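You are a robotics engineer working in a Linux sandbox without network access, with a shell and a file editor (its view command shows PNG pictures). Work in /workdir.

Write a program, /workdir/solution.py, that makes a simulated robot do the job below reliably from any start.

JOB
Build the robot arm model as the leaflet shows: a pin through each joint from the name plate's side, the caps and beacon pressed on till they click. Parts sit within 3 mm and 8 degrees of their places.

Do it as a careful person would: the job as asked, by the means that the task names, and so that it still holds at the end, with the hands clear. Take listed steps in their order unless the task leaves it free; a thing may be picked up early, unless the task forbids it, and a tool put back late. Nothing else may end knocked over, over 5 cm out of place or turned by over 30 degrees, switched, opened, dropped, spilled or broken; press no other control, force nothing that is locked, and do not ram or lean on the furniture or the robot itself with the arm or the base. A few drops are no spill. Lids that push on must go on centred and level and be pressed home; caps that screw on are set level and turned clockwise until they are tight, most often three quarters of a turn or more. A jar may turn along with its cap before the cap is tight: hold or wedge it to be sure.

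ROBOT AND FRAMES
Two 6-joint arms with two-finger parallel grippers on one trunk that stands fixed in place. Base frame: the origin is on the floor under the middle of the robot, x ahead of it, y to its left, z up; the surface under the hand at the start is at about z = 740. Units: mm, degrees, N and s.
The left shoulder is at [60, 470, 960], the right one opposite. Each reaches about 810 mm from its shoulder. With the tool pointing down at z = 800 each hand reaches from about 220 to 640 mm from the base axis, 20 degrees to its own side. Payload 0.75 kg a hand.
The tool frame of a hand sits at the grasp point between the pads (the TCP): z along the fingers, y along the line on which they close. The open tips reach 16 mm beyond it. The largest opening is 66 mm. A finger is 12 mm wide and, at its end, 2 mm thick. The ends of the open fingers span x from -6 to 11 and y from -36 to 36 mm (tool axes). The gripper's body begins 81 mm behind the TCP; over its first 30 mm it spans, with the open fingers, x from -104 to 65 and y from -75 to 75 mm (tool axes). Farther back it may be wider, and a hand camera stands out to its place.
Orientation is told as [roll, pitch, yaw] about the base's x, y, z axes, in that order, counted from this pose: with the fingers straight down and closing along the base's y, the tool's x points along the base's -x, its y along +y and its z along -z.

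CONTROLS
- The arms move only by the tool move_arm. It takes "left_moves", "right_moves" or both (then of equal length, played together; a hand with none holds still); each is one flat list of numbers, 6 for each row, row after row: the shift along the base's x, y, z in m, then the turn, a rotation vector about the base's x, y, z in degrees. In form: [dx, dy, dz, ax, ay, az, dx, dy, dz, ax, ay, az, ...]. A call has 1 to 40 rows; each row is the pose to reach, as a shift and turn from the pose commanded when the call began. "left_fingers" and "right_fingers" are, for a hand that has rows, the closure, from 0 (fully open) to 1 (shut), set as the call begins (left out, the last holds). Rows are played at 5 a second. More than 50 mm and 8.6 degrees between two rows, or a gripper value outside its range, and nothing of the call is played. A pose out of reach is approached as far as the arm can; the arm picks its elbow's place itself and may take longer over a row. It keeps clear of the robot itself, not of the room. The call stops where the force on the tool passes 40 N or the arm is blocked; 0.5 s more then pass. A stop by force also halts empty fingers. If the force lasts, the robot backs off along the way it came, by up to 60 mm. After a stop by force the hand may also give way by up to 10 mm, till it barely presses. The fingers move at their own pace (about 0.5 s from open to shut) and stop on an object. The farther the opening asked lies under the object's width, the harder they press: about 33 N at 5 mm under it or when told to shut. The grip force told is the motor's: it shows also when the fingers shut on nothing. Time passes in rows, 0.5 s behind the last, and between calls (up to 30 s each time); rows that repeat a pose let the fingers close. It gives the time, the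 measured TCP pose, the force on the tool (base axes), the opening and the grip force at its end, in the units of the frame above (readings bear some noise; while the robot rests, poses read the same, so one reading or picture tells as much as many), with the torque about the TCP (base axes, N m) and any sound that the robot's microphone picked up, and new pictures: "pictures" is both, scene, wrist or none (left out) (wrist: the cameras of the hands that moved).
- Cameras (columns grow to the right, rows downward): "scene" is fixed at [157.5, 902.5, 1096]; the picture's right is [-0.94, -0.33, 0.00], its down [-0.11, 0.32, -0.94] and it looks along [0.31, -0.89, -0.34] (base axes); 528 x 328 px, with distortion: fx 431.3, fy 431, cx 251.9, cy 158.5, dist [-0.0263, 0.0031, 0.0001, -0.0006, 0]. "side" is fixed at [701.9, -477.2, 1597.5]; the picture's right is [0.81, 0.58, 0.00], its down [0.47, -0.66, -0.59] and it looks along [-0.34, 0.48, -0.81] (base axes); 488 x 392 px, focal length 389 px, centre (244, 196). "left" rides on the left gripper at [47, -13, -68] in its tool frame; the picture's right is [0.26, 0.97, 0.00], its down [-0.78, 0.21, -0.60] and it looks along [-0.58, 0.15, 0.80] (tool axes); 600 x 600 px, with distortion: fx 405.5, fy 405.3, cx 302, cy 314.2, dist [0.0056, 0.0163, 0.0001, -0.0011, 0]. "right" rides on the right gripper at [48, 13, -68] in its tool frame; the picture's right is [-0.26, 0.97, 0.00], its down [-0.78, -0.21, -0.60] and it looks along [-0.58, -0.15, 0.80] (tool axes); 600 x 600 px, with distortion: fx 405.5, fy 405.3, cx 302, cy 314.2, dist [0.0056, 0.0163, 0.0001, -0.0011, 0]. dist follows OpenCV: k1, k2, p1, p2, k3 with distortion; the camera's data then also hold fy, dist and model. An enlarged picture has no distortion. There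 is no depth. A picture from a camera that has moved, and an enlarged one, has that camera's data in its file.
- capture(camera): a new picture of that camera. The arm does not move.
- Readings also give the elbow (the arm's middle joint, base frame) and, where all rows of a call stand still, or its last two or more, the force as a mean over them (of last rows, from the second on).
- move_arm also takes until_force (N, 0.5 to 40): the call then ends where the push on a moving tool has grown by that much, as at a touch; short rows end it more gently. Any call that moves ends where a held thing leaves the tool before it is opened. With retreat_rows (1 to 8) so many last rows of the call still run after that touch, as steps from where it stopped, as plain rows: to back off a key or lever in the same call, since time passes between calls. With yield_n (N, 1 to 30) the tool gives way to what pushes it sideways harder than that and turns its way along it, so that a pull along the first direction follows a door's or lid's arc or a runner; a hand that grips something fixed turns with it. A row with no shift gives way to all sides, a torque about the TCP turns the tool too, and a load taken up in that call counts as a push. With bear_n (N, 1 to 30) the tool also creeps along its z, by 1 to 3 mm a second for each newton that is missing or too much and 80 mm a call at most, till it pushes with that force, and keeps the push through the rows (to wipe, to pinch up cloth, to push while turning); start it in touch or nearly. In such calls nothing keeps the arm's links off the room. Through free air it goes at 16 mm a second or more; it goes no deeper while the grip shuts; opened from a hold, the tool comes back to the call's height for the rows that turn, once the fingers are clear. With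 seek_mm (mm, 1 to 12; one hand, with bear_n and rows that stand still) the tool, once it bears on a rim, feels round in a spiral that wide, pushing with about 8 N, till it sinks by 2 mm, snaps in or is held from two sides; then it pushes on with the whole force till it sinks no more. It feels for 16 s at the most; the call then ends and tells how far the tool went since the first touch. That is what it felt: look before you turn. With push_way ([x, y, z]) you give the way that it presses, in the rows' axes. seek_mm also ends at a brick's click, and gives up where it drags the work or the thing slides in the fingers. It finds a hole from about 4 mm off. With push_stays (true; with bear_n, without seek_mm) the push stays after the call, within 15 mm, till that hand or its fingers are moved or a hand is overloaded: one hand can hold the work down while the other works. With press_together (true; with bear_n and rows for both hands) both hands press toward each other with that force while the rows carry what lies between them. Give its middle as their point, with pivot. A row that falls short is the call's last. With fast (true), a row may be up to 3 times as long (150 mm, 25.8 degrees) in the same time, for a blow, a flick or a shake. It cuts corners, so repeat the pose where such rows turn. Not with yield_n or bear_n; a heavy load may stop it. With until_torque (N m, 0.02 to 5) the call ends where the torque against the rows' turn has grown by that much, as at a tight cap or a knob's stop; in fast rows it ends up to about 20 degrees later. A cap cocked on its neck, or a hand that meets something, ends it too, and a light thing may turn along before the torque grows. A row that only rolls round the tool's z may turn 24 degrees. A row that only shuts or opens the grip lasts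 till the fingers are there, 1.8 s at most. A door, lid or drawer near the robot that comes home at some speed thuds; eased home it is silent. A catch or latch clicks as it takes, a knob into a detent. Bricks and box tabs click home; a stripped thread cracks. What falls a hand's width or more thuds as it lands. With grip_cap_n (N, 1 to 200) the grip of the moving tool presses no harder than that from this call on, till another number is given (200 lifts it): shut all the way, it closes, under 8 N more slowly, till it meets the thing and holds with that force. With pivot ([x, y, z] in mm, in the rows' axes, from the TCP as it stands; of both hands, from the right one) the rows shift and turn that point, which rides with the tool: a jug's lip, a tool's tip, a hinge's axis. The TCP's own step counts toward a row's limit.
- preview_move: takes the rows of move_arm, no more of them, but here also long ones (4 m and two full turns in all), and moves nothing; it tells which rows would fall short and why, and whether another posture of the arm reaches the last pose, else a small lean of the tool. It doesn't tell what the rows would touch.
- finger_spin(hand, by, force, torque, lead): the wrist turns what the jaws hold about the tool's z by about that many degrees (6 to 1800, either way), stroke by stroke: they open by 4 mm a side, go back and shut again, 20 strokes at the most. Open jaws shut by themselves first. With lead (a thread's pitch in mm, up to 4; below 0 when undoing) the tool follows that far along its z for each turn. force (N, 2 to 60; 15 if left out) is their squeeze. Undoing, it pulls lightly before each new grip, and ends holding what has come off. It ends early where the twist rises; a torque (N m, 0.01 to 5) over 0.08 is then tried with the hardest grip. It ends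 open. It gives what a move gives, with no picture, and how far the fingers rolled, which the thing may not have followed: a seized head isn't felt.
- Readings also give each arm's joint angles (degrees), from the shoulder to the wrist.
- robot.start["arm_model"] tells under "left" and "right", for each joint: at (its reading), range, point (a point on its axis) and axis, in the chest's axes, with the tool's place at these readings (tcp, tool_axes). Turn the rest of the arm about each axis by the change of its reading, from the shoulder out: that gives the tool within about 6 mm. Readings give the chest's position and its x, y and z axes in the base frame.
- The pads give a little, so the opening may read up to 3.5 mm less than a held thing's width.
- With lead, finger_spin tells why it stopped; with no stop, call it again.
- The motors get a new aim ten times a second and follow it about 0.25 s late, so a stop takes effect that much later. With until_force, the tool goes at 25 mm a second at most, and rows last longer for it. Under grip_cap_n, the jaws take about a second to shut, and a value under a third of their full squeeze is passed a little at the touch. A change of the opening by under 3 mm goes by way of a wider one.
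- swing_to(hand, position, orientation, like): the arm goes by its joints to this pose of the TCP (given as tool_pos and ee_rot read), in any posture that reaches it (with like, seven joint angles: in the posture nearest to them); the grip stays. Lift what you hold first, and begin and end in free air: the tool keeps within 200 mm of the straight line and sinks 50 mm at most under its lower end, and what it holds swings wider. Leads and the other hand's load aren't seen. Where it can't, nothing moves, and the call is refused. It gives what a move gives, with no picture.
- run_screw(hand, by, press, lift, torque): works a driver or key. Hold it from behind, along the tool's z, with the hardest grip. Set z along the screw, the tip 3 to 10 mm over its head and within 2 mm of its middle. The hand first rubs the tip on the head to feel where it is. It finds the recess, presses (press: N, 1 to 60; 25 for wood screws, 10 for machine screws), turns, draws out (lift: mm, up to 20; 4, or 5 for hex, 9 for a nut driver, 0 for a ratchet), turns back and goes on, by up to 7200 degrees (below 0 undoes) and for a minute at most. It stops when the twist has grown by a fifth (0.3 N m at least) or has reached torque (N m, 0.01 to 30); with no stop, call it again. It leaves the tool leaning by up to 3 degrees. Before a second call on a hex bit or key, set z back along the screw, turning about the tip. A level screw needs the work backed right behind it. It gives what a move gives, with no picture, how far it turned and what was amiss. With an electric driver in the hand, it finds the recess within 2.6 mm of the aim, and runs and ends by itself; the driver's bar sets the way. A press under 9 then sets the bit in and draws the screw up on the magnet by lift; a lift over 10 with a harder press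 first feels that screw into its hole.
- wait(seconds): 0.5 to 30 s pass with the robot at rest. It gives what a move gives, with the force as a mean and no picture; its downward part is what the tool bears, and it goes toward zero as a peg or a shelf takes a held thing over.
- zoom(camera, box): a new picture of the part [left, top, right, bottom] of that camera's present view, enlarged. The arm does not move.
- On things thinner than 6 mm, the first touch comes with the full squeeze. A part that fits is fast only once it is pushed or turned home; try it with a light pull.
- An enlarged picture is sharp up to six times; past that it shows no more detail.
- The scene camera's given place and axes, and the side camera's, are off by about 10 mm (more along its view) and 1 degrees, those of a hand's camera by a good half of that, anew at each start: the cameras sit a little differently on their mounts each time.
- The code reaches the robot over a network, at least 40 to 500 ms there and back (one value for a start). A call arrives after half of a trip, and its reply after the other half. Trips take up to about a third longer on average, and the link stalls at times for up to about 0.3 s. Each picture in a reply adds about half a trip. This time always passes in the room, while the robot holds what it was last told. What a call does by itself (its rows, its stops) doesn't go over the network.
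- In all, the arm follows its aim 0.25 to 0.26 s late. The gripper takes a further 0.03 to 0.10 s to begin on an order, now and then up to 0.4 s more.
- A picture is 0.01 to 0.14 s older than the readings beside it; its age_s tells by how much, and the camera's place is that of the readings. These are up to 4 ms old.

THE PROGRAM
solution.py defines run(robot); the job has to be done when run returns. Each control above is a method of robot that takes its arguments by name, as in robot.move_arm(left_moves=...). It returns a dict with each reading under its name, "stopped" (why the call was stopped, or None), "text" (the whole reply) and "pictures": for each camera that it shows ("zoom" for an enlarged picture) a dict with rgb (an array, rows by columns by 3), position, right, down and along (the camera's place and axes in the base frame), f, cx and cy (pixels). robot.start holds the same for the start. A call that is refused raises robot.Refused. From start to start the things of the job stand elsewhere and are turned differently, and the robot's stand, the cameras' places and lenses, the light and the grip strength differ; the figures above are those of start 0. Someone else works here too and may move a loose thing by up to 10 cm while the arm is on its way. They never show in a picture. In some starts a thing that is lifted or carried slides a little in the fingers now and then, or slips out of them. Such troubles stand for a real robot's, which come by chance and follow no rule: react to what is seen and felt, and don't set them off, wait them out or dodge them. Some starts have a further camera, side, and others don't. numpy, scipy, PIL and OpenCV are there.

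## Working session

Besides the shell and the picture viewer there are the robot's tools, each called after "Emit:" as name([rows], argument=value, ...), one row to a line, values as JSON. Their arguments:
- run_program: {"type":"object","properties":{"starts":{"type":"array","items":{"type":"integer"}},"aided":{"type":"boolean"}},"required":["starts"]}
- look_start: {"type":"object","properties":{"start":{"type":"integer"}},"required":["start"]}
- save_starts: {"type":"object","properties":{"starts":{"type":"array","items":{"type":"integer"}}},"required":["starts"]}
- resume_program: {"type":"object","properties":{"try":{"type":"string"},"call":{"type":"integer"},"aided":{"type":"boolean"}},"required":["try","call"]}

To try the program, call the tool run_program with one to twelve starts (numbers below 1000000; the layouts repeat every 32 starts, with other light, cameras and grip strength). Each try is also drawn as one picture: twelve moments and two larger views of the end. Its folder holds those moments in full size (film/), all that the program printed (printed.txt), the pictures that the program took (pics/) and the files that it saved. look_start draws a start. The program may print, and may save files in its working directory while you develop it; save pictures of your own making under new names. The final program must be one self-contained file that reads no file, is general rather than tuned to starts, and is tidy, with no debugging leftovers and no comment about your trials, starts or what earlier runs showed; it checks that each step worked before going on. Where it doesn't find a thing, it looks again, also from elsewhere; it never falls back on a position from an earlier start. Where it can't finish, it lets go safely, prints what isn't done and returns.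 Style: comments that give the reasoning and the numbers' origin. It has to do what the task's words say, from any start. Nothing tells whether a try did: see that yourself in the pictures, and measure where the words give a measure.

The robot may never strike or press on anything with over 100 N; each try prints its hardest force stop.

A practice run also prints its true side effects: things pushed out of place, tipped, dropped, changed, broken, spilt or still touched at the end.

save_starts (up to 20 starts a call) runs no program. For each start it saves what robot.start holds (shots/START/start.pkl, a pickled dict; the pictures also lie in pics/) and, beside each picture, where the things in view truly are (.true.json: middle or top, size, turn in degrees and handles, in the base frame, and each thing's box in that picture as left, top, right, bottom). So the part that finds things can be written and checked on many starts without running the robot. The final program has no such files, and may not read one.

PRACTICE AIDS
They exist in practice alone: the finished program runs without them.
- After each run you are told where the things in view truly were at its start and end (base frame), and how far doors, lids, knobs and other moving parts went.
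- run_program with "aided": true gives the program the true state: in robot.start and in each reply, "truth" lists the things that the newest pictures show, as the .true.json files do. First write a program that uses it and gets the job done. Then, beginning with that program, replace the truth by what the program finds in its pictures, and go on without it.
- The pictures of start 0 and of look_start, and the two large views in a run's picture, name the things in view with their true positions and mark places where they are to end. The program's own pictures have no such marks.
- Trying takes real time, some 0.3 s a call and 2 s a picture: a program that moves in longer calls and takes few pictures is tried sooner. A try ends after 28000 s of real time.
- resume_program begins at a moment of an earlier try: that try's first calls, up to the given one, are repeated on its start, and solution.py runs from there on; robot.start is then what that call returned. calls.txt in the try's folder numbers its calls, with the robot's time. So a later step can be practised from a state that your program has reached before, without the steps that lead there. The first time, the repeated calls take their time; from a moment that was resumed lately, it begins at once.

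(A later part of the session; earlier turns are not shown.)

```bash
cd /workdir && ls -la . dev src runs && cat src/a_geom.py
```

```text
.:
total 44
drwxr-xr-x  8 agent agent 4096 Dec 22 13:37 .
drwxr-xr-x 22 root  root  4096 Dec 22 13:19 ..
drwxr-xr-x  2 agent agent 4096 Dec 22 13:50 dev
drwxr-xr-x  2 agent agent 4096 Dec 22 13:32 pics
drwxr-xr-x 12 agent agent 4096 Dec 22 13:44 runs
drwxr-xr-x 34 agent agent 4096 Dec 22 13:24 shots
-rw-r--r--  1 agent agent 7128 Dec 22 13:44 solution.py
drwxr-xr-x  2 agent agent 4096 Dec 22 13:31 src
drwxr-xr-x  3 agent agent 4096 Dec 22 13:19 start0

dev:
total 72
drwxr-xr-x 2 agent agent 4096 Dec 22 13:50 .
drwxr-xr-x 8 agent agent 4096 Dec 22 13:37 ..
-rw-r--r-- 1 agent agent 5685 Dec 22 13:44 basic.py
-rw-r--r-- 1 agent agent  854 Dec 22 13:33 f1.py
-rw-r--r-- 1 agent agent  594 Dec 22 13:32 f2.py
-rw-r--r-- 1 agent agent 3228 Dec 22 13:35 f3.py
-rw-r--r-- 1 agent agent  454 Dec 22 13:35 f4.py
-rw-r--r-- 1 agent agent 1750 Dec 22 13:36 f5.py
-rw-r--r-- 1 agent agent 1690 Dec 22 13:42 f6.py
-rw-r--r-- 1 agent agent 1096 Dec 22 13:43 f7.py
-rw-r--r-- 1 agent agent 5842 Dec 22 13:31 fit0.py
-rw-r--r-- 1 agent agent 1574 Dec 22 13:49 g1.py
-rw-r--r-- 1 agent agent 1260 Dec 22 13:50 g2.py
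-rw-r--r-- 1 agent agent  931 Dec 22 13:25 mont.py
-rw-r--r-- 1 agent agent 5358 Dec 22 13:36 shapes_fit.py

runs:
total 48
drwxr-xr-x 12 agent agent 4096 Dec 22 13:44 .
drwxr-xr-x  8 agent agent 4096 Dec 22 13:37 ..
drwxr-xr-x  4 agent agent 4096 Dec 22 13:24 003_start0
drwxr-xr-x  4 agent agent 4096 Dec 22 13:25 004_start0
drwxr-xr-x  4 agent agent 4096 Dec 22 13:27 005_start0
drwxr-xr-x  4 agent agent 4096 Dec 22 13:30 006_start0
drwxr-xr-x  4 agent agent 4096 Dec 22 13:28 006_start12
drwxr-xr-x  4 agent agent 4096 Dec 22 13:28 006_start27
drwxr-xr-x  4 agent agent 4096 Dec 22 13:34 007_start0
drwxr-xr-x  4 agent agent 4096 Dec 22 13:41 008_start0
drwxr-xr-x  4 agent agent 4096 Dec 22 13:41 008_start2
drwxr-xr-x  4 agent agent 4096 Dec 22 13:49 009_start0

src:
total 20
drwxr-xr-x 2 agent agent 4096 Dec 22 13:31 .
drwxr-xr-x 8 agent agent 4096 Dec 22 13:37 ..
-rw-r--r-- 1 agent agent 8396 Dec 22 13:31 a_geom.py
import itertools
import math

import cv2
import numpy as np
from scipy.spatial import ConvexHull
from scipy.spatial.transform import Rotation

# ----------------------------------------------------------------------------
# Poses: 4 x 4 matrices in mm; angles are in degrees unless said otherwise.
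# ----------------------------------------------------------------------------

X, Y, Z = np.eye(3)


def norm(v):
    return np.linalg.norm(v, axis=-1)


def unit(v):
    v = np.asarray(v, float)
    return v / np.maximum(norm(v), 1e-12)[..., None]


def rot(axis, degrees):
    return cv2.Rodrigues(unit(axis) * math.radians(degrees))[0]


def rotvec(R):
    return Rotation.from_matrix(R[:3, :3]).as_rotvec(degrees=True)


def pose(R=None, p=(0, 0, 0)):
    T = np.eye(4)
    if R is not None:
        T[:3, :3] = R
    T[:3, 3] = p
    return T


def shift(x=0.0, y=0.0, z=0.0):
    return pose(p=(x, y, z))


def moved(T, by):
    return pose(T[:3, :3], T[:3, 3] + by)


def inv(T):
    return pose(T[:3, :3].T, -T[:3, :3].T @ T[:3, 3])


def apply(T, points):
    return np.asarray(points, float) @ T[:3, :3].T + T[:3, 3]


def turned_about(T, R, point):
    return pose(R @ T[:3, :3], R @ (T[:3, 3] - point) + point)


def angle(a, b):
    return math.degrees(math.acos(np.clip(unit(a) @ unit(b), -1, 1)))


def turn_onto(a, b):
    """The smallest rotation that takes direction a to direction b."""
    axis = np.cross(unit(a), unit(b))
    if norm(axis) < 1e-9:
        axis = np.cross(a, X if abs(unit(a)[0]) < 0.9 else Y)
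    return rot(axis, angle(a, b))


def between(A, B, share):
    turn = rotvec(B[:3, :3] @ A[:3, :3].T)
    return pose(rot(turn, norm(turn) * share) @ A[:3, :3], A[:3, 3] + (B[:3, 3] - A[:3, 3]) * share)


def gap(A, B):
    """How far two poses are apart: (mm, degrees)."""
    return norm(A[:3, 3] - B[:3, 3]), norm(rotvec(A[:3, :3] @ B[:3, :3].T))


def heading(v):
    return math.degrees(math.atan2(v[1], v[0]))


# ----------------------------------------------------------------------------
# Shapes: unions of convex solids.  They serve for fitting to pictures (edges),
# for telling what hides what (rays) and for keeping clear (distances).
# ----------------------------------------------------------------------------

def box(xs, ys, zs):
    """Corners of a box; a single number h stands for the span from -h to h."""
    spans = [(-s, s) if np.isscalar(s) else s for s in (xs, ys, zs)]
    return np.array(list(itertools.product(*spans)), float)


def arc(radius, start=0.0, end=350.0, centre=(0, 0), step=10.0):
    a = np.radians(np.linspace(start, end, round(abs(end - start) / step) + 1))
    return np.c_[np.cos(a), np.sin(a)] * radius + centre


def rounded(xs, ys, radius):
    (x0, x1), (y0, y1), r = xs, ys, radius
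    corners = [(x1 - r, y1 - r), (x0 + r, y1 - r), (x0 + r, y0 + r), (x1 - r, y0 + r)]
    return np.vstack([arc(r, 90 * k, 90 * k + 90, c, 15) for k, c in enumerate(corners)])


def slab(outline_xy, z0, z1):
    return np.array([(x, y, z) for x, y in outline_xy for z in (z0, z1)], float)


def plate(outline_xz, y0, y1):
    return np.array([(x, y, z) for x, z in outline_xz for y in (y0, y1)], float)


def lathed(profile, centre=(0, 0)):
    """A convex body turned about z from (radius, z) pairs."""
    return np.array([(x, y, z) for r, z in profile for x, y in arc(r, centre=centre)], float)


def fence(centre, inner, wall, zs):
    """Four walls round a rectangular hollow with the given half sizes."""
    (a, b), at = inner, np.r_[centre, 0]
    return [at + box(a + wall, (s * b, s * (b + wall)), zs) for s in (-1, 1)] + \
           [at + box((s * a, s * (a + wall)), b, zs) for s in (-1, 1)]


class Shape:
    """A union of convex solids, with the rims of its bores as (centre, outward axis, radius)."""

    def __init__(self, solids, bores=(), spacing=1.5):
        self.solids = [np.asarray(s, float) for s in solids]
        self.corners = np.vstack(self.solids)
        self.low, self.high = self.corners.min(0), self.corners.max(0)
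        self.middle = (self.low + self.high) / 2
        self.radius = norm(self.corners - self.middle).max()
        self.planes, self.balls, samples = [], [], []
        for points in self.solids:
            hull = ConvexHull(points)
            faces = hull.equations
            self.planes.append(faces[np.unique(np.round(faces, 4) + 0.0, axis=0, return_index=True)[1]])
            centre = (points.min(0) + points.max(0)) / 2
            self.balls.append((centre, norm(points - centre).max()))
            for i, k in np.argwhere(hull.neighbors > np.arange(len(faces))[:, None]):
                n1, n2 = faces[i, :3], faces[hull.neighbors[i, k], :3]
                if n1 @ n2 < 0.99995:
                    a, b = points[np.delete(hull.simplices[i], k)]
                    count = max(1, round(norm(b - a) / spacing))
                    along = (np.arange(count)[:, None] + 0.5) / count
                    samples.append(np.c_[a + (b - a) * along, np.tile(np.r_[unit(b - a), n1, n2], (count, 1))])
        p, d, n1, n2 = np.split(np.vstack(samples), 4, axis=1)
        # Where solids meet, a face may be covered: its edge is then an inner corner, or no edge at all.
        cos = (n1 * n2).sum(1)[:, None]
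        in1, in2 = unit(n1 * cos - n2), unit(n2 * cos - n1)
        covered1 = self.distance(p + 0.05 * in1 + 0.01 * n1) < 0
        covered2 = self.distance(p + 0.05 * in2 + 0.01 * n2) < 0
        free = np.where(covered1[:, None], n2, n1)
        corner = self.distance(p - 0.1 * np.where(covered1[:, None], in2, in1) + 0.05 * free) < 0
        keep = ~(covered1 | covered2) | ((covered1 ^ covered2) & corner)
        n1, n2 = np.where(covered1[:, None], -n1, n1), np.where(covered2[:, None], -n2, n2)
        samples = [np.c_[p, d, n1, n2, covered1 | covered2][keep]]
        for centre, axis, radius in bores:
            axis = np.asarray(axis, float)
            u = turn_onto(Z, axis)[:, :2].T
            spoke = arc(1, 0, 345, step=15) @ u
            samples.append(np.c_[centre + radius * spoke, np.cross(axis, spoke), np.tile(np.r_[axis, axis, 1], (24, 1))])
        self.edge, self.edge_way, self.face1, self.face2, hollow = np.split(np.vstack(samples), [3, 6, 9, 12], axis=1)
        self.hollow = hollow[:, 0] > 0
        self.sharp = self.hollow | ((self.face1 * self.face2).sum(1) < math.cos(math.radians(29)))

    def distance(self, points, within=np.inf):
        """Signed distance of points (a lower bound outside); solids farther than `within` are skipped."""
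        out = np.full(len(points), float(min(within, 1e6)))
        for planes, (centre, radius) in zip(self.planes, self.balls):
            near = np.flatnonzero(((points - centre) ** 2).sum(1) < (radius + within) ** 2)
            if len(near):
                out[near] = np.minimum(out[near], (points[near] @ planes[:, :3].T + planes[:, 3]).max(1))
        return out

    def hides(self, eye, points, grown=-0.03):
        """Which of the straight lines from the eye to the points pass through the shape."""
        rays = points - eye
        length2 = (rays ** 2).sum(1)
        hidden = np.zeros(len(points), bool)
        for planes, (centre, radius) in zip(self.planes, self.balls):
            share = np.clip(rays @ (centre - eye) / length2, 0, 1)
            near = np.flatnonzero(~hidden & (norm(eye + rays * share[:, None] - centre) < radius + 2 * max(grown, 0)))
            if len(near):
                start = planes[:, :3] @ eye + planes[:, 3] - grown
                rate = rays[near] @ planes[:, :3].T
                rate[np.abs(rate) < 1e-9] = 1e-9
                cross = -start / rate
                enter, leave = np.where(rate < 0, cross, 0).max(1), np.where(rate > 0, cross, 1).min(1)
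                hidden[near] = np.maximum(enter, 0) < np.minimum(leave, 1)
        return hidden

    def visible_edges(self, eye):
        """Indices of the edge samples seen from the eye, and which of them are outlines."""
        look = unit(eye - self.edge)
        a, b = (self.face1 * look).sum(1), (self.face2 * look).sum(1)
        outline = ((a > 0) != (b > 0)) & ~self.hollow
        # A face seen nearly edge-on has its two edges too close together to tell apart.
        index = np.flatnonzero(outline | (self.sharp & (np.minimum(a, b) > 0.06)))
        index = index[~self.hides(eye, self.edge[index])]
        return index, outline[index]
```

```bash
cd /workdir && cat dev/basic.py && cat dev/shapes_fit.py && cat dev/fit0.py
```

```text
import numpy as np, math, pickle, json, time
from scipy.spatial.transform import Rotation as Rot
R0 = np.diag([-1., 1., -1.])
def rpy2R(rpy): return Rot.from_euler('xyz', rpy, degrees=True).as_matrix() @ R0
def R2rpy(R): return Rot.from_matrix(R @ R0.T).as_euler('xyz', degrees=True)
class Bot:
    def __init__(s, robot):
        s.r = robot; s.last = robot.start
        s.cmd = {h: s.pose(h) for h in ('left', 'right')}
    def pose(s, h):
        return np.array(s.last[h + '_tool_pos'], float), rpy2R(s.last[h + '_ee_rot'])
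    def go(s, h, p=None, R=None, step=45., fingers=None, hold=0, **kw):
        p0, Ra = s.cmd[h]
        p = p0 if p is None else np.array(p, float); R = Ra if R is None else R
        rv = Rot.from_matrix(R @ Ra.T).as_rotvec(degrees=True)
        n = max(1, int(np.ceil(max(np.linalg.norm(p - p0) / step, np.linalg.norm(rv) / 8.))))
        rows = [np.r_[(p - p0) / 1000 * (i + 1) / n, rv * (i + 1) / n] for i in range(n)]
        rows += [rows[-1]] * hold
        a = {h + '_moves': [float(v) for r in rows for v in r]}
        if fingers is not None: a[h + '_fingers'] = fingers
        s.last = s.r.move_arm(**a, **kw)
        s.cmd[h] = (p, R)
        return s.last
SH = {'left': np.array([60., 470., 960.]), 'right': np.array([60., -470., 960.])}
SG = {'left': -1., 'right': 1.}
LIM = np.array([[-175, 175], [-104, 70], [14, 178], [-175, 175], [-105, 126], [-175, 175.]])
def Rz(a): return Rot.from_euler('z', a, degrees=True).as_matrix()
def Ry(a): return Rot.from_euler('y', a, degrees=True).as_matrix()
def Rx(a): return Rot.from_euler('x', a, degrees=True).as_matrix()
def fk(h, q):
    s = SG[h]; A = Rz(s * q[0]); B = A @ Ry(q[1]); C = B @ Ry(q[2])
    R = C @ Rz(s * q[3]) @ Ry(q[4]) @ Rz(s * q[5])
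    return SH[h] + B @ [59.5, 0, 300] + C @ [0, 0, 300] + R @ [0, 0, 199.7], R
def ik(h, p, R):
    s = SG[h]; w = p - R[:, 2] * 199.7 - SH[h]
    a = math.degrees(math.atan2(w[1], w[0])); r = math.hypot(w[0], w[1]); L1 = math.hypot(59.5, 300); d = math.hypot(r, w[2]); o = math.degrees(math.atan2(59.5, 300))
    c = (d * d - L1 * L1 - 9e4) / (600 * L1)
    if abs(c) > 1: return None
    e = math.acos(c); q2 = math.degrees(math.atan2(r, w[2]) - math.atan2(300 * math.sin(e), L1 + 300 * c)) - o; q3 = math.degrees(e) + o
    M = (Rz(a) @ Ry(q2 + q3)).T @ R
    q4, q5, q6 = Rot.from_matrix(M).as_euler('ZYZ', degrees=True)
    q = np.array([s * a, q2, q3, s * q4, q5, s * q6])
    return q if np.all(q > LIM[:, 0]) and np.all(q < LIM[:, 1]) else None
CAMP = {'left': np.array([47., -13, -68]), 'right': np.array([48., 13, -68])}
CAMA = {'left': np.array([-.577, .152, .802]), 'right': np.array([-.577, -.152, .802])}
LOG = []
def log(r, tag=''):
    LOG.append({k: v for k, v in r.items() if k != 'pictures'} | {'tag': tag, 'pictures': r.get('pictures')})
def save(): pickle.dump(LOG, open('log.pkl', 'wb'))
def joints(r, h): q = r[h + '_joint angles']; return np.array(q[:2] + q[3:])
def jgo(b, h, p, R, **kw):
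    """move along a joint-space line"""
    q1 = ik(h, np.array(p, float), R); p0, Ra = b.cmd[h]; q0 = ik(h, p0, Ra)
    for n in range(1, 200):
        P = [fk(h, q0 + (q1 - q0) * i / n) for i in range(n + 1)]
        if all(np.linalg.norm(P[i][0] - P[i + 1][0]) < 40 and np.degrees(Rot.from_matrix(P[i][1] @ P[i + 1][1].T).magnitude()) < 8 for i in range(n)): break
    P = P[1:] + [P[-1]] * 2
    while P:
        part, P = P[:40], P[40:]; p0, Ra = b.cmd[h]
        rows = [float(v) for pp, RR in part for v in np.r_[(pp - p0) / 1000, Rot.from_matrix(RR @ Ra.T).as_rotvec(degrees=True)]]
        b.last = b.r.move_arm(**{h + '_moves': rows}, **(kw if not P else {})); b.cmd[h] = part[-1]
    return b.last
def view(b, h, target, dist, az, el, tag='', minz=840):
    """camera looks at target from azimuth az (direction of view), el degrees below level"""
    d = np.array([math.cos(math.radians(az)) * math.cos(math.radians(el)), math.sin(math.radians(az)) * math.cos(math.radians(el)), -math.sin(math.radians(el))])
    base = Rot.align_vectors([d], [CAMA[h] / np.linalg.norm(CAMA[h])])[0].as_matrix(); best = None
    for roll in range(0, 360, 10):
        R = Rot.from_rotvec(d * math.radians(roll)).as_matrix() @ base
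        p = np.array(target) - d * dist - R @ CAMP[h]
        q = ik(h, p, R)
        low = min([(p + R @ np.array(c))[2] for c in [(0, 36, 16), (0, -36, 16)] + [(x, y, -81) for x in (-30, 65) for y in (-75, 75)]])
        if q is None or low < minz or abs(q[3]) > 100 or q[4] < 15 or q[4] > 120: continue
        c = R[2, 2]
        if best is None or c < best[0]: best = (c, p, R)
    if best is None: return None
    p0, Ra = b.cmd[h]
    up = np.array([0, 0, 50.])
    if ik(h, p0 + up, Ra) is not None: b.go(h, p0 + up)
    if ik(h, best[1] + up, best[2]) is not None: jgo(b, h, best[1] + up, best[2])
    r = jgo(b, h, best[1], best[2], pictures='wrist'); log(r, tag)
    if r['stopped']: print(r['stopped'])
    return r
def jac(h,q):
    p,R=fk(h,q);J=np.zeros((6,6))
    for j in range(6):
        p2,R2=fk(h,q+np.eye(6)[j]*.01);J[:3,j]=(p2-p)/1000/np.radians(.01);J[3:,j]=Rot.from_matrix(R2@R.T).as_rotvec()/np.radians(.01)
    return J
def qgo(b,h,qs,**kw):
    p0,Ra=b.cmd[h];P=[fk(h,q) for q in qs]
    rows=[float(v) for pp,RR in P for v in np.r_[(pp-p0)/1000,Rot.from_matrix(RR@Ra.T).as_rotvec(degrees=True)]]
    b.last=r=b.r.move_arm(**{h+'_moves':rows},**kw);b.cmd[h]=P[-1];r['cmd']=P[-1];r['qc']=np.array(qs[-1]);return r
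def sync(b,h,p,R):
    q=ik(h,np.array(p,float),R);b.last=r=b.r.swing_to(hand=h,position=[float(v) for v in p],orientation=[float(v) for v in R2rpy(R)],like=[float(v) for v in np.insert(q,2,0)]);b.cmd[h]=(np.array(p,float),R);r['cmd']=b.cmd[h];r['qc']=q;return r
import sys; sys.path.insert(0,'/workdir/src')
from a_geom import *
class NS(dict):
    __getattr__=dict.__getitem__
def base(P):
    s=[slab(rounded((P.x0,P.x0+194),(P.y0,P.y0+100),P.cr),0,P.h),
       lathed([(P.br,P.h),(P.br,P.bz-1),(P.br-1,P.bz)]),
       np.vstack([box(P.pw,P.pw,(P.bz,P.pz-P.pc)),box(P.pw-P.pd,P.pw-P.pd,(P.pz,P.pz))]),
       lathed([(P.gr,P.h),(P.gr,P.gz-1),(P.gr-1,P.gz)],(P.gx,P.gy))]
    s+=fence((P.kx,0),(P.ki,P.ki),P.kw,(P.h,P.kz))+fence((P.sx,P.sy),(P.sa,P.sb),P.sw,(P.h,P.sz))
    return Shape(s,spacing=2)
BASE=NS(x0=-66,cr=14,h=14,br=23,bz=24,pw=11,pz=40,pc=2,pd=2,gr=3.5,gz=23,gx=-46,gy=-36,kx=104,ki=12,kw=2,kz=20,sx=60,sy=-41,sa=31,sb=3.5,sw=2,sz=23)
def clevis(R,W,w,a,zc,zend,zwall,zfloor,hr):
    """cheeks with round end about (0,zc); flat end at zend"""
    s=1 if zend<zc else -1
    o=np.vstack([arc(R,0,180*s,(0,zc)),[(-R,zend),(R,zend)]])
    S=[plate(o,w,W),plate(o,-W,-w),box((a,R),w,(zend,zwall)),box((-R,-a),w,(zend,zwall)),box(a,w,(zend,zfloor))]
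    B=[((0,y,zc),(0,n,0),hr) for y,n in ((W,1),(w,-1),(-w,1),(-W,-1))]
    return S,B
def shoulder(P):
    S,B=clevis(P.R,P.W,P.w,P.a,P.zc,P.h,P.zw,P.zf,P.hr)
    S+=[lathed([(27,0),(27,P.h)]),slab(rounded((P.x0,P.x1),(-P.tw,P.tw),P.cr),0,P.h),lathed([(P.gr,P.h),(P.gr,P.gz-1.2),(P.gr-1.2,P.gz)],(P.gx,0))]
    return Shape(S,B)
SHOULDER=NS(R=17,W=13.5,w=7.5,a=10.5,zc=40,h=18,zw=42,zf=26,hr=4.5,x0=-55,x1=-20,tw=13,cr=4,gr=4,gz=30,gx=-41)
def tongue(a,w,c,d,z0,z1,x=0):
    s=np.sign(z1-z0)
    return np.vstack([box(a,w,(z0,z1-s*c)),box(a-d,w-d,(z1,z1))])+(x,0,0)
def upper(P):
    S=[tongue(P.a,P.w,P.c,P.d,-P.k1,-64,P.e),tongue(P.a,P.w,P.c,P.d,P.k2,64,-P.e),plate([(P.e-P.a,-P.k1),(P.e+P.a,-P.k1),(-P.e+P.a,P.k2),(-P.e-P.a,P.k2)],-P.w,P.w)]
    B=[((x,s*P.w,z),(0,s,0),P.hr) for s in (-1,1) for x,z in ((P.e,-P.h1),(-P.e,P.h2))]
    return Shape(S,B)
UPPER=NS(a=10,w=7,c=3,d=1.5,k1=38,k2=38,e=11,hr=4.5,h1=48,h2=48)
def fore(P):
    S,B=clevis(P.R,P.W,7.5,10.5,0,P.zt,-2,16,P.hr)
    x1=P.x0+149; w=P.w; xw=x1-P.a
    S+=[box((P.x0,-P.R),P.tw,(P.t0,P.t1)),lathed([(P.gr,P.t1),(P.gr,P.gz-1),(P.gr-1,P.gz)],(P.gx,0)),
        plate([(P.R,P.b0),(P.R,P.b1),(P.kx1,P.kz1),(P.kx0,P.kz0)],-w,w),
        plate([(P.kx1,P.kz1),(P.kx0,P.kz0),(x1-P.cx,P.kz0),(x1,P.kz0+P.cz),(x1,P.kz1)],-w,w),
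        tongue(P.a,w,P.c,P.d,P.kz1,P.wt,xw)]
    B+=[((xw,s*w,P.wz),(0,s,0),P.hr2) for s in (-1,1)]
    return Shape(S,B)
FORE=NS(R=17,W=13.5,zt=23,hr=4.5,hr2=4.5,x0=-53,w=7,a=10,tw=10,t0=6,t1=15,gr=4,gz=26,gx=-37,b0=0,b1=22,kx1=64,kz1=-10,kx0=60,kz0=-29,cx=5,cz=5,c=3,d=1.5,wt=10,wz=-6)
def head(P):
    S,B=clevis(P.R,P.W,P.w,P.a,0,P.zt,P.zw,P.zf,P.hr)
    x1=80-P.R; zs=(P.z0,P.z1)
    S+=[box((P.R,x1),(P.ri,P.ro),zs),box((P.R,x1),(-P.ro,-P.ri),zs)]+[box(x,P.ri,zs) for x in ((P.R,P.f1-P.fw),(P.f1+P.fw,P.f2-P.fw),(P.f2+P.fw,x1))]
    return Shape(S,B)
HEAD=NS(R=17,W=13.5,w=7.5,a=10.5,zt=23,zw=-2,zf=16,hr=4.5,z0=3,z1=13,ri=8,ro=13,f1=28,f2=52,fw=5)
def ring(P):
    a=[arc(r,0,360) for r in (P.ri,29)]
    return Shape([slab(np.vstack([a[0][i:i+2],a[1][i:i+2]]),0,P.h) for i in range(36)],spacing=2.5)
RING=NS(ri=24.5,h=10)
def pin(P):
    return Shape([lathed([(P.R-P.c,-P.h),(P.R,-P.h+P.c),(P.R,-P.c),(P.R-P.c,0)]),lathed([(P.r,0),(P.r,P.l-P.c2),(P.t,P.l)]),lathed([(P.t,P.l),(P.t,43-P.h-P.c3),(P.t2,43-P.h)])],spacing=1)
PIN=NS(R=11,c=.6,h=8,r=4,l=28,c2=1,t=3,c3=1.5,t2=2)
def fence2(centre, inner, wall, zs, lead):
    (a,b),at,(z0,z1)=inner,np.r_[centre,0],zs
    S=[]
    for s in (-1,1):
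        S.append(at+np.array([(x,s*(b+u),z) for x in (-a-wall,a+wall) for u,z in ((0,z0),(0,z1-lead),(lead,z1),(wall,z1),(wall,z0))]))
        S.append(at+np.array([(s*(a+u),y,z) for y in (-b-lead,b+lead) for u,z in ((0,z0),(0,z1-lead),(lead,z1),(wall,z1),(wall,z0))]))
    return S
def base(P):
    s=[slab(rounded((P.x0,P.x0+194),(P.y0,P.y0+100),P.cr),0,P.h),
       lathed([(P.br,P.h),(P.br,P.bz-P.bc),(P.br-P.bc,P.bz)]),
       np.vstack([box(P.pw,P.pw,(P.bz,P.pz-P.pc)),box(P.pw-P.pd,P.pw-P.pd,(P.pz,P.pz))]),
       lathed([(P.gr,P.h),(P.gr,P.gz-1.2),(P.gr-1.2,P.gz)],(P.gx,P.gy))]
    s+=fence2((P.kx,0),(P.ki,P.ki),P.kw,(P.h,P.kz),P.kl)+fence2((P.sx,P.sy),(P.sa,P.sb),P.sw,(P.h,P.sz),P.sl)
    return Shape(s,spacing=1.5)
BASE=NS(x0=-62,y0=-58,cr=14,h=14,br=24,bz=24,bc=1.5,pw=10,pz=40,pc=2,pd=2,gr=4,gz=23,gx=-42,gy=-40,kx=110,ki=11.5,kw=3,kz=19,kl=1.5,sx=62,sy=-46,sa=30.5,sb=3,sw=3,sz=22,sl=1.5)
def bevelled(xs,ys,zs,c):
    B=box(xs,ys,zs);m=B.mean(0);s=np.sign(B-m)
    return np.vstack([B-s*c*(1-e) for e in np.eye(3)])
def motor(P): return Shape([lathed([(12,0),(12,P.h-P.c),(12-P.c,P.h)])],spacing=1)
def beacon(P): return Shape([lathed([(P.r,0),(P.r,P.z1),(P.r2,P.z2),(P.r3,P.h)])],spacing=1)
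def cube(P): return Shape([bevelled(11,11,(0,22),P.c)],spacing=1)
def cap(P): return Shape([lathed([(11-P.c0,0),(11,P.c0),(11,P.h-P.c),(11-P.c,P.h)])],[((0,0,0),(0,0,-1),P.r)],spacing=1)
def weight(P): return Shape([lathed([(10,0),(10,14)])],[((0,0,14),(0,0,1),P.r)],spacing=1)
def ftray(P):
    S=[slab(rounded((P.x0,P.x1),(P.y0,P.y1),6),0,6)]
    for y in (-26.5,26.5):
        S+=fence((0,y),(P.a,P.b),P.w,(6,P.h))+[box(P.sa,P.sb,(6,P.t))+(0,y,0),bevelled(6,12,(P.t,63),1)+(0,y,0)]
    S+=[tongue(P.ta,P.tb,2,2,6,P.h1)+(P.p1x,P.p1y,0),tongue(P.ta,P.tb,2,2,6,P.h2)+(P.p2x,P.p2y,0)]+fence((P.p3x,P.p3y),(P.fa,P.fb),P.fw,(6,P.h3))
    return Shape(S,spacing=2)
import sys,pickle; sys.path.insert(0,'/workdir/dev')
from shapes_fit import *
from scipy.spatial import cKDTree
np.set_printoptions(precision=2,suppress=True,linewidth=200)
class Pic:
    def __init__(s,d):
        s.rgb=d['rgb'];s.f=d['f'];s.fy=d.get('fy',s.f);s.c=np.array([d['cx'],d['cy']])-.5;s.dist=d.get('dist')
        U,_,V=np.linalg.svd(np.c_[d['right'],d['down'],d['along']]);s.T=pose(U@V,d['position'])
        s.img=cv2.GaussianBlur(s.rgb.astype(np.float32),(0,0),0.7)
        s.dark=cv2.dilate(cv2.morphologyEx((s.rgb.max(2)<32).astype(np.uint8),cv2.MORPH_OPEN,np.ones((15,15))),np.ones((11,11)))
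    def proj(s,P):
        x=P[:,:2]/P[:,2:]
        if s.dist is not None:
            k1,k2,p1,p2,k3=s.dist;r=(x**2).sum(1);a,b=x.T
            x=x*(1+k1*r+k2*r*r)[:,None]+np.c_[2*p1*a*b+p2*(r+2*a*a),p1*(r+2*b*b)+2*p2*a*b]
        return x*[s.f,s.fy]+s.c
def sample(img,uv): return cv2.remap(img,uv[...,0].astype(np.float32),uv[...,1].astype(np.float32),cv2.INTER_LINEAR,borderMode=cv2.BORDER_REPLICATE)
def geom(pic,sh,T,idx):
    P=apply(T,sh.edge[idx]);uv=pic.proj(P);t=unit(pic.proj(P+.1*sh.edge_way[idx]@T[:3,:3].T)-uv)
    return P,uv,np.c_[-t[:,1],t[:,0]]
def measure(pic,sh,T,L,usedark=True):
    idx,ol=sh.visible_edges(inv(T)[:3,3]);P,uv,n=geom(pic,sh,T,idx)
    ok=np.all((uv>3)&(uv<np.array(pic.rgb.shape[1::-1])-4),1)
    if usedark: ok&=sample(pic.dark,uv[None])[0]==0
    idx,uv,n,ol=idx[ok],uv[ok],n[ok],ol[ok]
    k=np.arange(-L-1,L+1.01,.5);t=np.c_[n[:,1],-n[:,0]]
    pr=sum(sample(pic.img,uv[:,None]+n[:,None]*k[None,:,None]+o*t[:,None]) for o in (-1.5,0,1.5))/3
    g=norm(pr[:,2:]-pr[:,:-2]);k=k[1:-1]
    pk=(g[:,1:-1]>=g[:,:-2])&(g[:,1:-1]>g[:,2:])&(g[:,1:-1]>3)
    sc=np.where(pk,np.sqrt(g[:,1:-1])*np.exp(-.5*(k[1:-1]/(L*.8))**2),0);j=sc.argmax(1)+1;r=np.arange(len(j));ok=sc.max(1)>0
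    a,b,c=g[r,j-1],g[r,j],g[r,j+1];off=k[j]+.25*(a-c)/np.minimum(a-2*b+c,-1e-6)
    return idx[ok],(uv+n*off[:,None])[ok],np.minimum(b/15,1)[ok]
def jac(pic,P,n,c):
    g=pic.f*np.c_[n,-(n*P[:,:2]).sum(1)/P[:,2]]/P[:,2:]
    return np.c_[g,np.cross(P-c,g)]
def step(T,d,c): return moved(turned_about(T,cv2.Rodrigues(d[3:])[0],c),d[:3])
def search(pic,sh,T,R):
    idx,ol=sh.visible_edges(inv(T)[:3,3]);idx=idx[ol];idx=idx[::max(1,len(idx)//250)];P,uv,n=geom(pic,sh,T,idx)
    sg=max(2,R/30);im=cv2.GaussianBlur(pic.img,(0,0),sg);gx=cv2.Sobel(im,-1,1,0)*(1-pic.dark[...,None]);gy=cv2.Sobel(im,-1,0,1)*(1-pic.dark[...,None])
    gx[[0,-1]]=0;gx[:,[0,-1]]=0;gy[[0,-1]]=0;gy[:,[0,-1]]=0
    o=np.array(list(itertools.product(np.arange(-R,R+1,sg),repeat=2)));q=uv[None]+o[:,None]
    s=np.sqrt(norm(sample(gx,q)*n[None,:,:1]+sample(gy,q)*n[None,:,1:]))-np.sqrt(norm(sample(gx,q)*n[None,:,1:]-sample(gy,q)*n[None,:,:1]));b=o[s.sum(1).argmax()]
    c=apply(T,sh.middle);return turned_about(T,turn_onto(c,c/c[2]+np.r_[b/pic.f,0]),np.zeros(3))
def fit(pic,sh,T,Ls=(20,14,10,6,4,3),usedark=True):
    for L in Ls:
        idx,m,w0=measure(pic,sh,T,L,usedark)
        for it in range(4):
            P,uv,n=geom(pic,sh,T,idx);r=((m-uv)*n).sum(1);c=apply(T,sh.middle);J=jac(pic,P,n,c);w=w0/(1+(r/(L/4))**2)
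            T=step(T,np.linalg.solve(J.T@(J*w[:,None])+np.diag([1,1,1,3000,3000,3000])*L,J.T@(w*r)),c)
    return T
def overlay(pic,sh,T,im=None,col=(255,0,255)):
    im=pic.rgb.copy() if im is None else im;idx,ol=sh.visible_edges(inv(T)[:3,3]);P,uv,n=geom(pic,sh,T,idx)
    for u,v in np.round(uv).astype(int):
        if 0<=u<im.shape[1] and 0<=v<im.shape[0]: im[v:v+2,u:u+2]=col
    return im
def sheet(ims,out,cols=3,size=None):
    if size: ims=[cv2.resize(i,(size,size),interpolation=cv2.INTER_AREA) for i in ims]
    ims=ims+[ims[0]*0]*(-len(ims)%cols);cv2.imwrite(out,np.vstack([np.hstack(ims[i:i+cols]) for i in range(0,len(ims),cols)])[...,::-1])
def dims(make,P,pics,Ts,Ls=(20,20,14,14,10,10,6,6,4,4,3,3),fixed=(),usedark=True):
    P=NS(P);keys=[k for k in P if k not in fixed];K=len(keys);Ts=list(Ts)
    feat=lambda s,i:np.c_[s.edge[i],3*(s.face1[i]+s.face2[i]),3*np.abs(s.edge_way[i])]
    for L in Ls:
        sh=make(P);alts=[make(NS(P,**{k:P[k]+.02})) for k in keys];trees=[cKDTree(feat(a,slice(None))) for a in alts]
        N=K+6*len(pics);rows=[]
        for v,(pic,T) in enumerate(zip(pics,Ts)):
            idx,m,w0=measure(pic,sh,T,L,usedark);Pc,uv,n=geom(pic,sh,T,idx);r=((m-uv)*n).sum(1);J=np.zeros((len(r),N));J[:,K+6*v:K+6*v+6]=jac(pic,Pc,n,apply(T,sh.middle))
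            for j,(a,t) in enumerate(zip(alts,trees)):
                _,uv2,n2=geom(pic,a,T,t.query(feat(sh,idx))[1]);n2*=np.sign((n*n2).sum(1))[:,None];d=((uv2-uv)*n2).sum(1)/.02;J[:,j]=np.where(np.abs(d)<3*pic.f/Pc[:,2],d,0)
            rows.append((J,r,w0))
        J,r,w0=[np.concatenate(x) for x in zip(*rows)];d=np.zeros(N)
        for it in range(6):
            w=w0/(1+((r-J@d)/(L/(2+it*.6)))**2);H=J.T@(J*w[:,None])+np.diag([4*L]*K+[.1,.1,.1,300,300,300]*len(pics));d=np.linalg.solve(H,J.T@(w*r))
        for j,k in enumerate(keys): P[k]+=d[j]
        Ts=[step(T,d[K+6*v:K+6*v+6],apply(T,sh.middle)) for v,T in enumerate(Ts)]
    print('med|r|',np.median(np.abs(r)).round(2),', '.join(f'{k}={P[k]:.2f}' for k in keys))
    return P,Ts
def load(run,tag,cam='zoom'):
    return [Pic(e['pictures'][cam]) for e in pickle.load(open(f'/workdir/runs/{run}/log.pkl','rb')) if e['tag']==tag and e['pictures'] and cam in e['pictures']]
def place(sh,centre,R): return pose(R,np.array(centre)-R@sh.middle)
def job(make,P,sets,out,**kw):
    sh=make(P);pics=[];Ts=[]
    for ps,centre,R in sets:
        for p in ps:
            T=inv(p.T)@place(sh,centre,R);T=search(p,sh,T,p.f*.13);pics.append(p);Ts.append(fit(p,sh,T,(25,20,14,10),kw.get('usedark',True)))
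    P,Ts=dims(make,P,pics,Ts,**kw);sh=make(P)
    sheet([overlay(p,sh,T) for p,T in zip(pics,Ts)],out,3 if len(pics)<7 else 4,None if len(pics)<7 else 480)
    return P,pics,Ts
```

View /workdir/start0/pics/000_side.png

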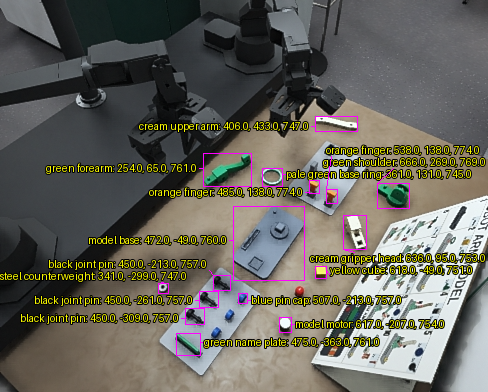

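```bash
cd /workdir && cat dev/mont.py && ls shots/0 shots/0/pics runs/003_start0/pics runs/004_start0/pics && cat shots/0/pics/*side*.true.json | head -c 2500; python dev/mont.py -c 3 -s 600 -o /tmp/m0.png shots/0/pics/*scene.png shots/0/pics/*left.png shots/0/pics/*right.png
```

```text
import sys
from PIL import Image, ImageDraw
def mont(files,out,cols=3,rot=False,size=None,label=True):
    ims=[Image.open(f).convert('RGB') for f in files]
    if rot: ims=[i.rotate(180) for i in ims]
    if size: ims=[i.resize((size,int(size*i.height/i.width)),Image.LANCZOS) for i in ims]
    w=max(i.width for i in ims);h=max(i.height for i in ims)
    W=Image.new('RGB',(w*min(cols,len(ims)),h*((len(ims)+cols-1)//cols)))
    for k,i in enumerate(ims):
        if label: ImageDraw.Draw(i).text((3,3),files[k].split('/')[-1],fill=(255,0,255))
        W.paste(i,(w*(k%cols),h*(k//cols)))
    W.save(out)
if __name__=='__main__':
    import argparse
    a=argparse.ArgumentParser();a.add_argument('files',nargs='+');a.add_argument('-o',default='/workdir/pics/m.png');a.add_argument('-c',type=int,default=3);a.add_argument('-r',action='store_true');a.add_argument('-s',type=int)
    a=a.parse_args();mont(a.files,a.o,a.c,a.r,a.s)
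runs/003_start0/pics:
000_left.json
000_left.png
000_right.json
000_right.png
000_scene.json
000_scene.png
000_side.json
000_side.png
001_right.json
001_right.png
002_zoom.json
002_zoom.png

runs/004_start0/pics:
000_left.json
000_left.png
000_right.json
000_right.png
000_scene.json
000_scene.png
000_side.json
000_side.png
002_zoom.json
002_zoom.png
003_zoom.json
003_zoom.png
004_zoom.json
004_zoom.png
005_zoom.json
005_zoom.png
006_zoom.json
006_zoom.png
007_zoom.json
007_zoom.png
008_zoom.json
008_zoom.png
009_zoom.json
009_zoom.png
010_zoom.json
010_zoom.png
011_zoom.json
011_zoom.png
013_right.json
013_right.png
014_zoom.json
014_zoom.png
015_zoom.json
015_zoom.png
016_right.json
016_right.png
017_zoom.json
017_zoom.png

shots/0:
pics
start.pkl

shots/0/pics:
000_left.json
000_left.png
000_left.true.json
000_right.json
000_right.png
000_right.true.json
000_scene.json
000_scene.png
000_scene.true.json
000_side.json
000_side.png
000_side.true.json
{"time_s": 0.0, "things": [{"name": "model base", "centre": [472.0, -49.0, 760.0], "size": [194.0, 100.0, 40.0], "yaw": -89.0, "tilt": 0, "foot_top_z": [740.0, 780.0], "box": [233, 206, 304, 280]}, {"name": "pale green base ring", "centre": [361.0, 131.0, 745.0], "size": [58.0, 58.0, 10.0], "yaw": -95.0, "tilt": 0, "foot_top_z": [740.0, 750.0], "box": [262, 168, 282, 186]}, {"name": "green shoulder", "centre": [666.0, 269.0, 769.0], "size": [82.0, 54.0, 57.0], "yaw": -6.0, "tilt": 0, "foot_top_z": [740.0, 797.0], "box": [377, 183, 409, 208]}, {"name": "model motor", "centre": [617.0, -207.0, 754.0], "size": [24.0, 24.0, 29.0], "yaw": 30.0, "tilt": 0, "foot_top_z": [740.0, 769.0], "box": [279, 317, 291, 332]}, {"name": "cream upper arm", "centre": [406.0, 433.0, 747.0], "size": [42.0, 14.0, 128.0], "yaw": 121.0, "tilt": 90, "foot_top_z":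 [740.0, 754.0], "box": [315, 116, 357, 131]}, {"name": "green forearm", "centre": [254.0, 65.0, 761.0], "size": [149.0, 27.0, 55.0], "yaw": 72.0, "tilt": 10, "foot_top_z": [721.0, 800.0], "box": [203, 153, 251, 186]}, {"name": "steel counterweight", "centre": [341.0, -299.0, 747.0], "size": [20.0, 20.0, 14.0], "yaw": 76.0, "tilt": 0, "foot_top_z": [740.0, 754.0], "box": [158, 283, 168, 293]}, {"name": "cream gripper head", "centre": [636.0, 95.0, 753.0], "size": [80.0, 27.0, 40.0], "yaw": -38.0, "tilt": 18, "foot_top_z": [721.0, 784.0], "box": [343, 215, 366, 249]}, {"name": "orange finger", "centre": [485.0, 138.0, 774.0], "size": [12.0, 24.0, 57.0], "yaw": -90.0, "tilt": 0, "foot_top_z": [746.0, 803.0], "box": [309, 180, 319, 193]}, {"name": "orange finger", "centre": [538.0, 138.0, 774.0], "size": [12.0, 24.0, 57.0], "yaw": -90.0, "tilt": 0, "foot_top_z": [746.0, 803.0], "box": [326, 189, 337, 203]}, {"name": "black joint pin", "centre": [450.0, -213.0, 757.0], "size": [22.0, 22.0, 43.0], "yaw": -90.0, "tilt": 90, "foot_top_z": [746.0, 768.0], "box": [213, 275, 230, 290]}, {"name": "black joint pin", "centre": [450.0, -261.0, 757.0], "size": [22.0, 22.0, 43.0], "yaw": -90.0, "tilt": 90, "foot_top_z": [746.0, 768.0], "box": [199, 291, 218, 307]}, {"name": "black joint pin", "centre": [450.0, -309.0, 757.0], "size": [22.0, 22.0, 43.0], "yaw": -90.0, "tilt": 90, "foot_top_z": [746.0, 768.0], "box": [185, 308, 204, 324]}, {"name": "yellow cube", "centre": [618.0, -49.0, 751.0], "size": [22.0, 22.0, 22.0], "yaw": 34.0, "tilt": 0, "foot_top_z": [740.0, 762.0], "box": [315, 266, 326, 278]}, {"name": "green name plate", "centre"
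```

```bash
cd /workdir && python dev/mont.py -c 4 -s 480 -o /tmp/m1.png runs/004_start0/pics/00[2-9]_zoom.png runs/004_start0/pics/01[0-7]_zoom.png;  python dev/mont.py -c 4 -o /tmp/m2.png $(for i in 0 1 2 3 4 5 6 7 8 9 10 11 12 13 14 15; do echo shots/$i/pics/000_side.png; done)
```

```text
(no output)
```

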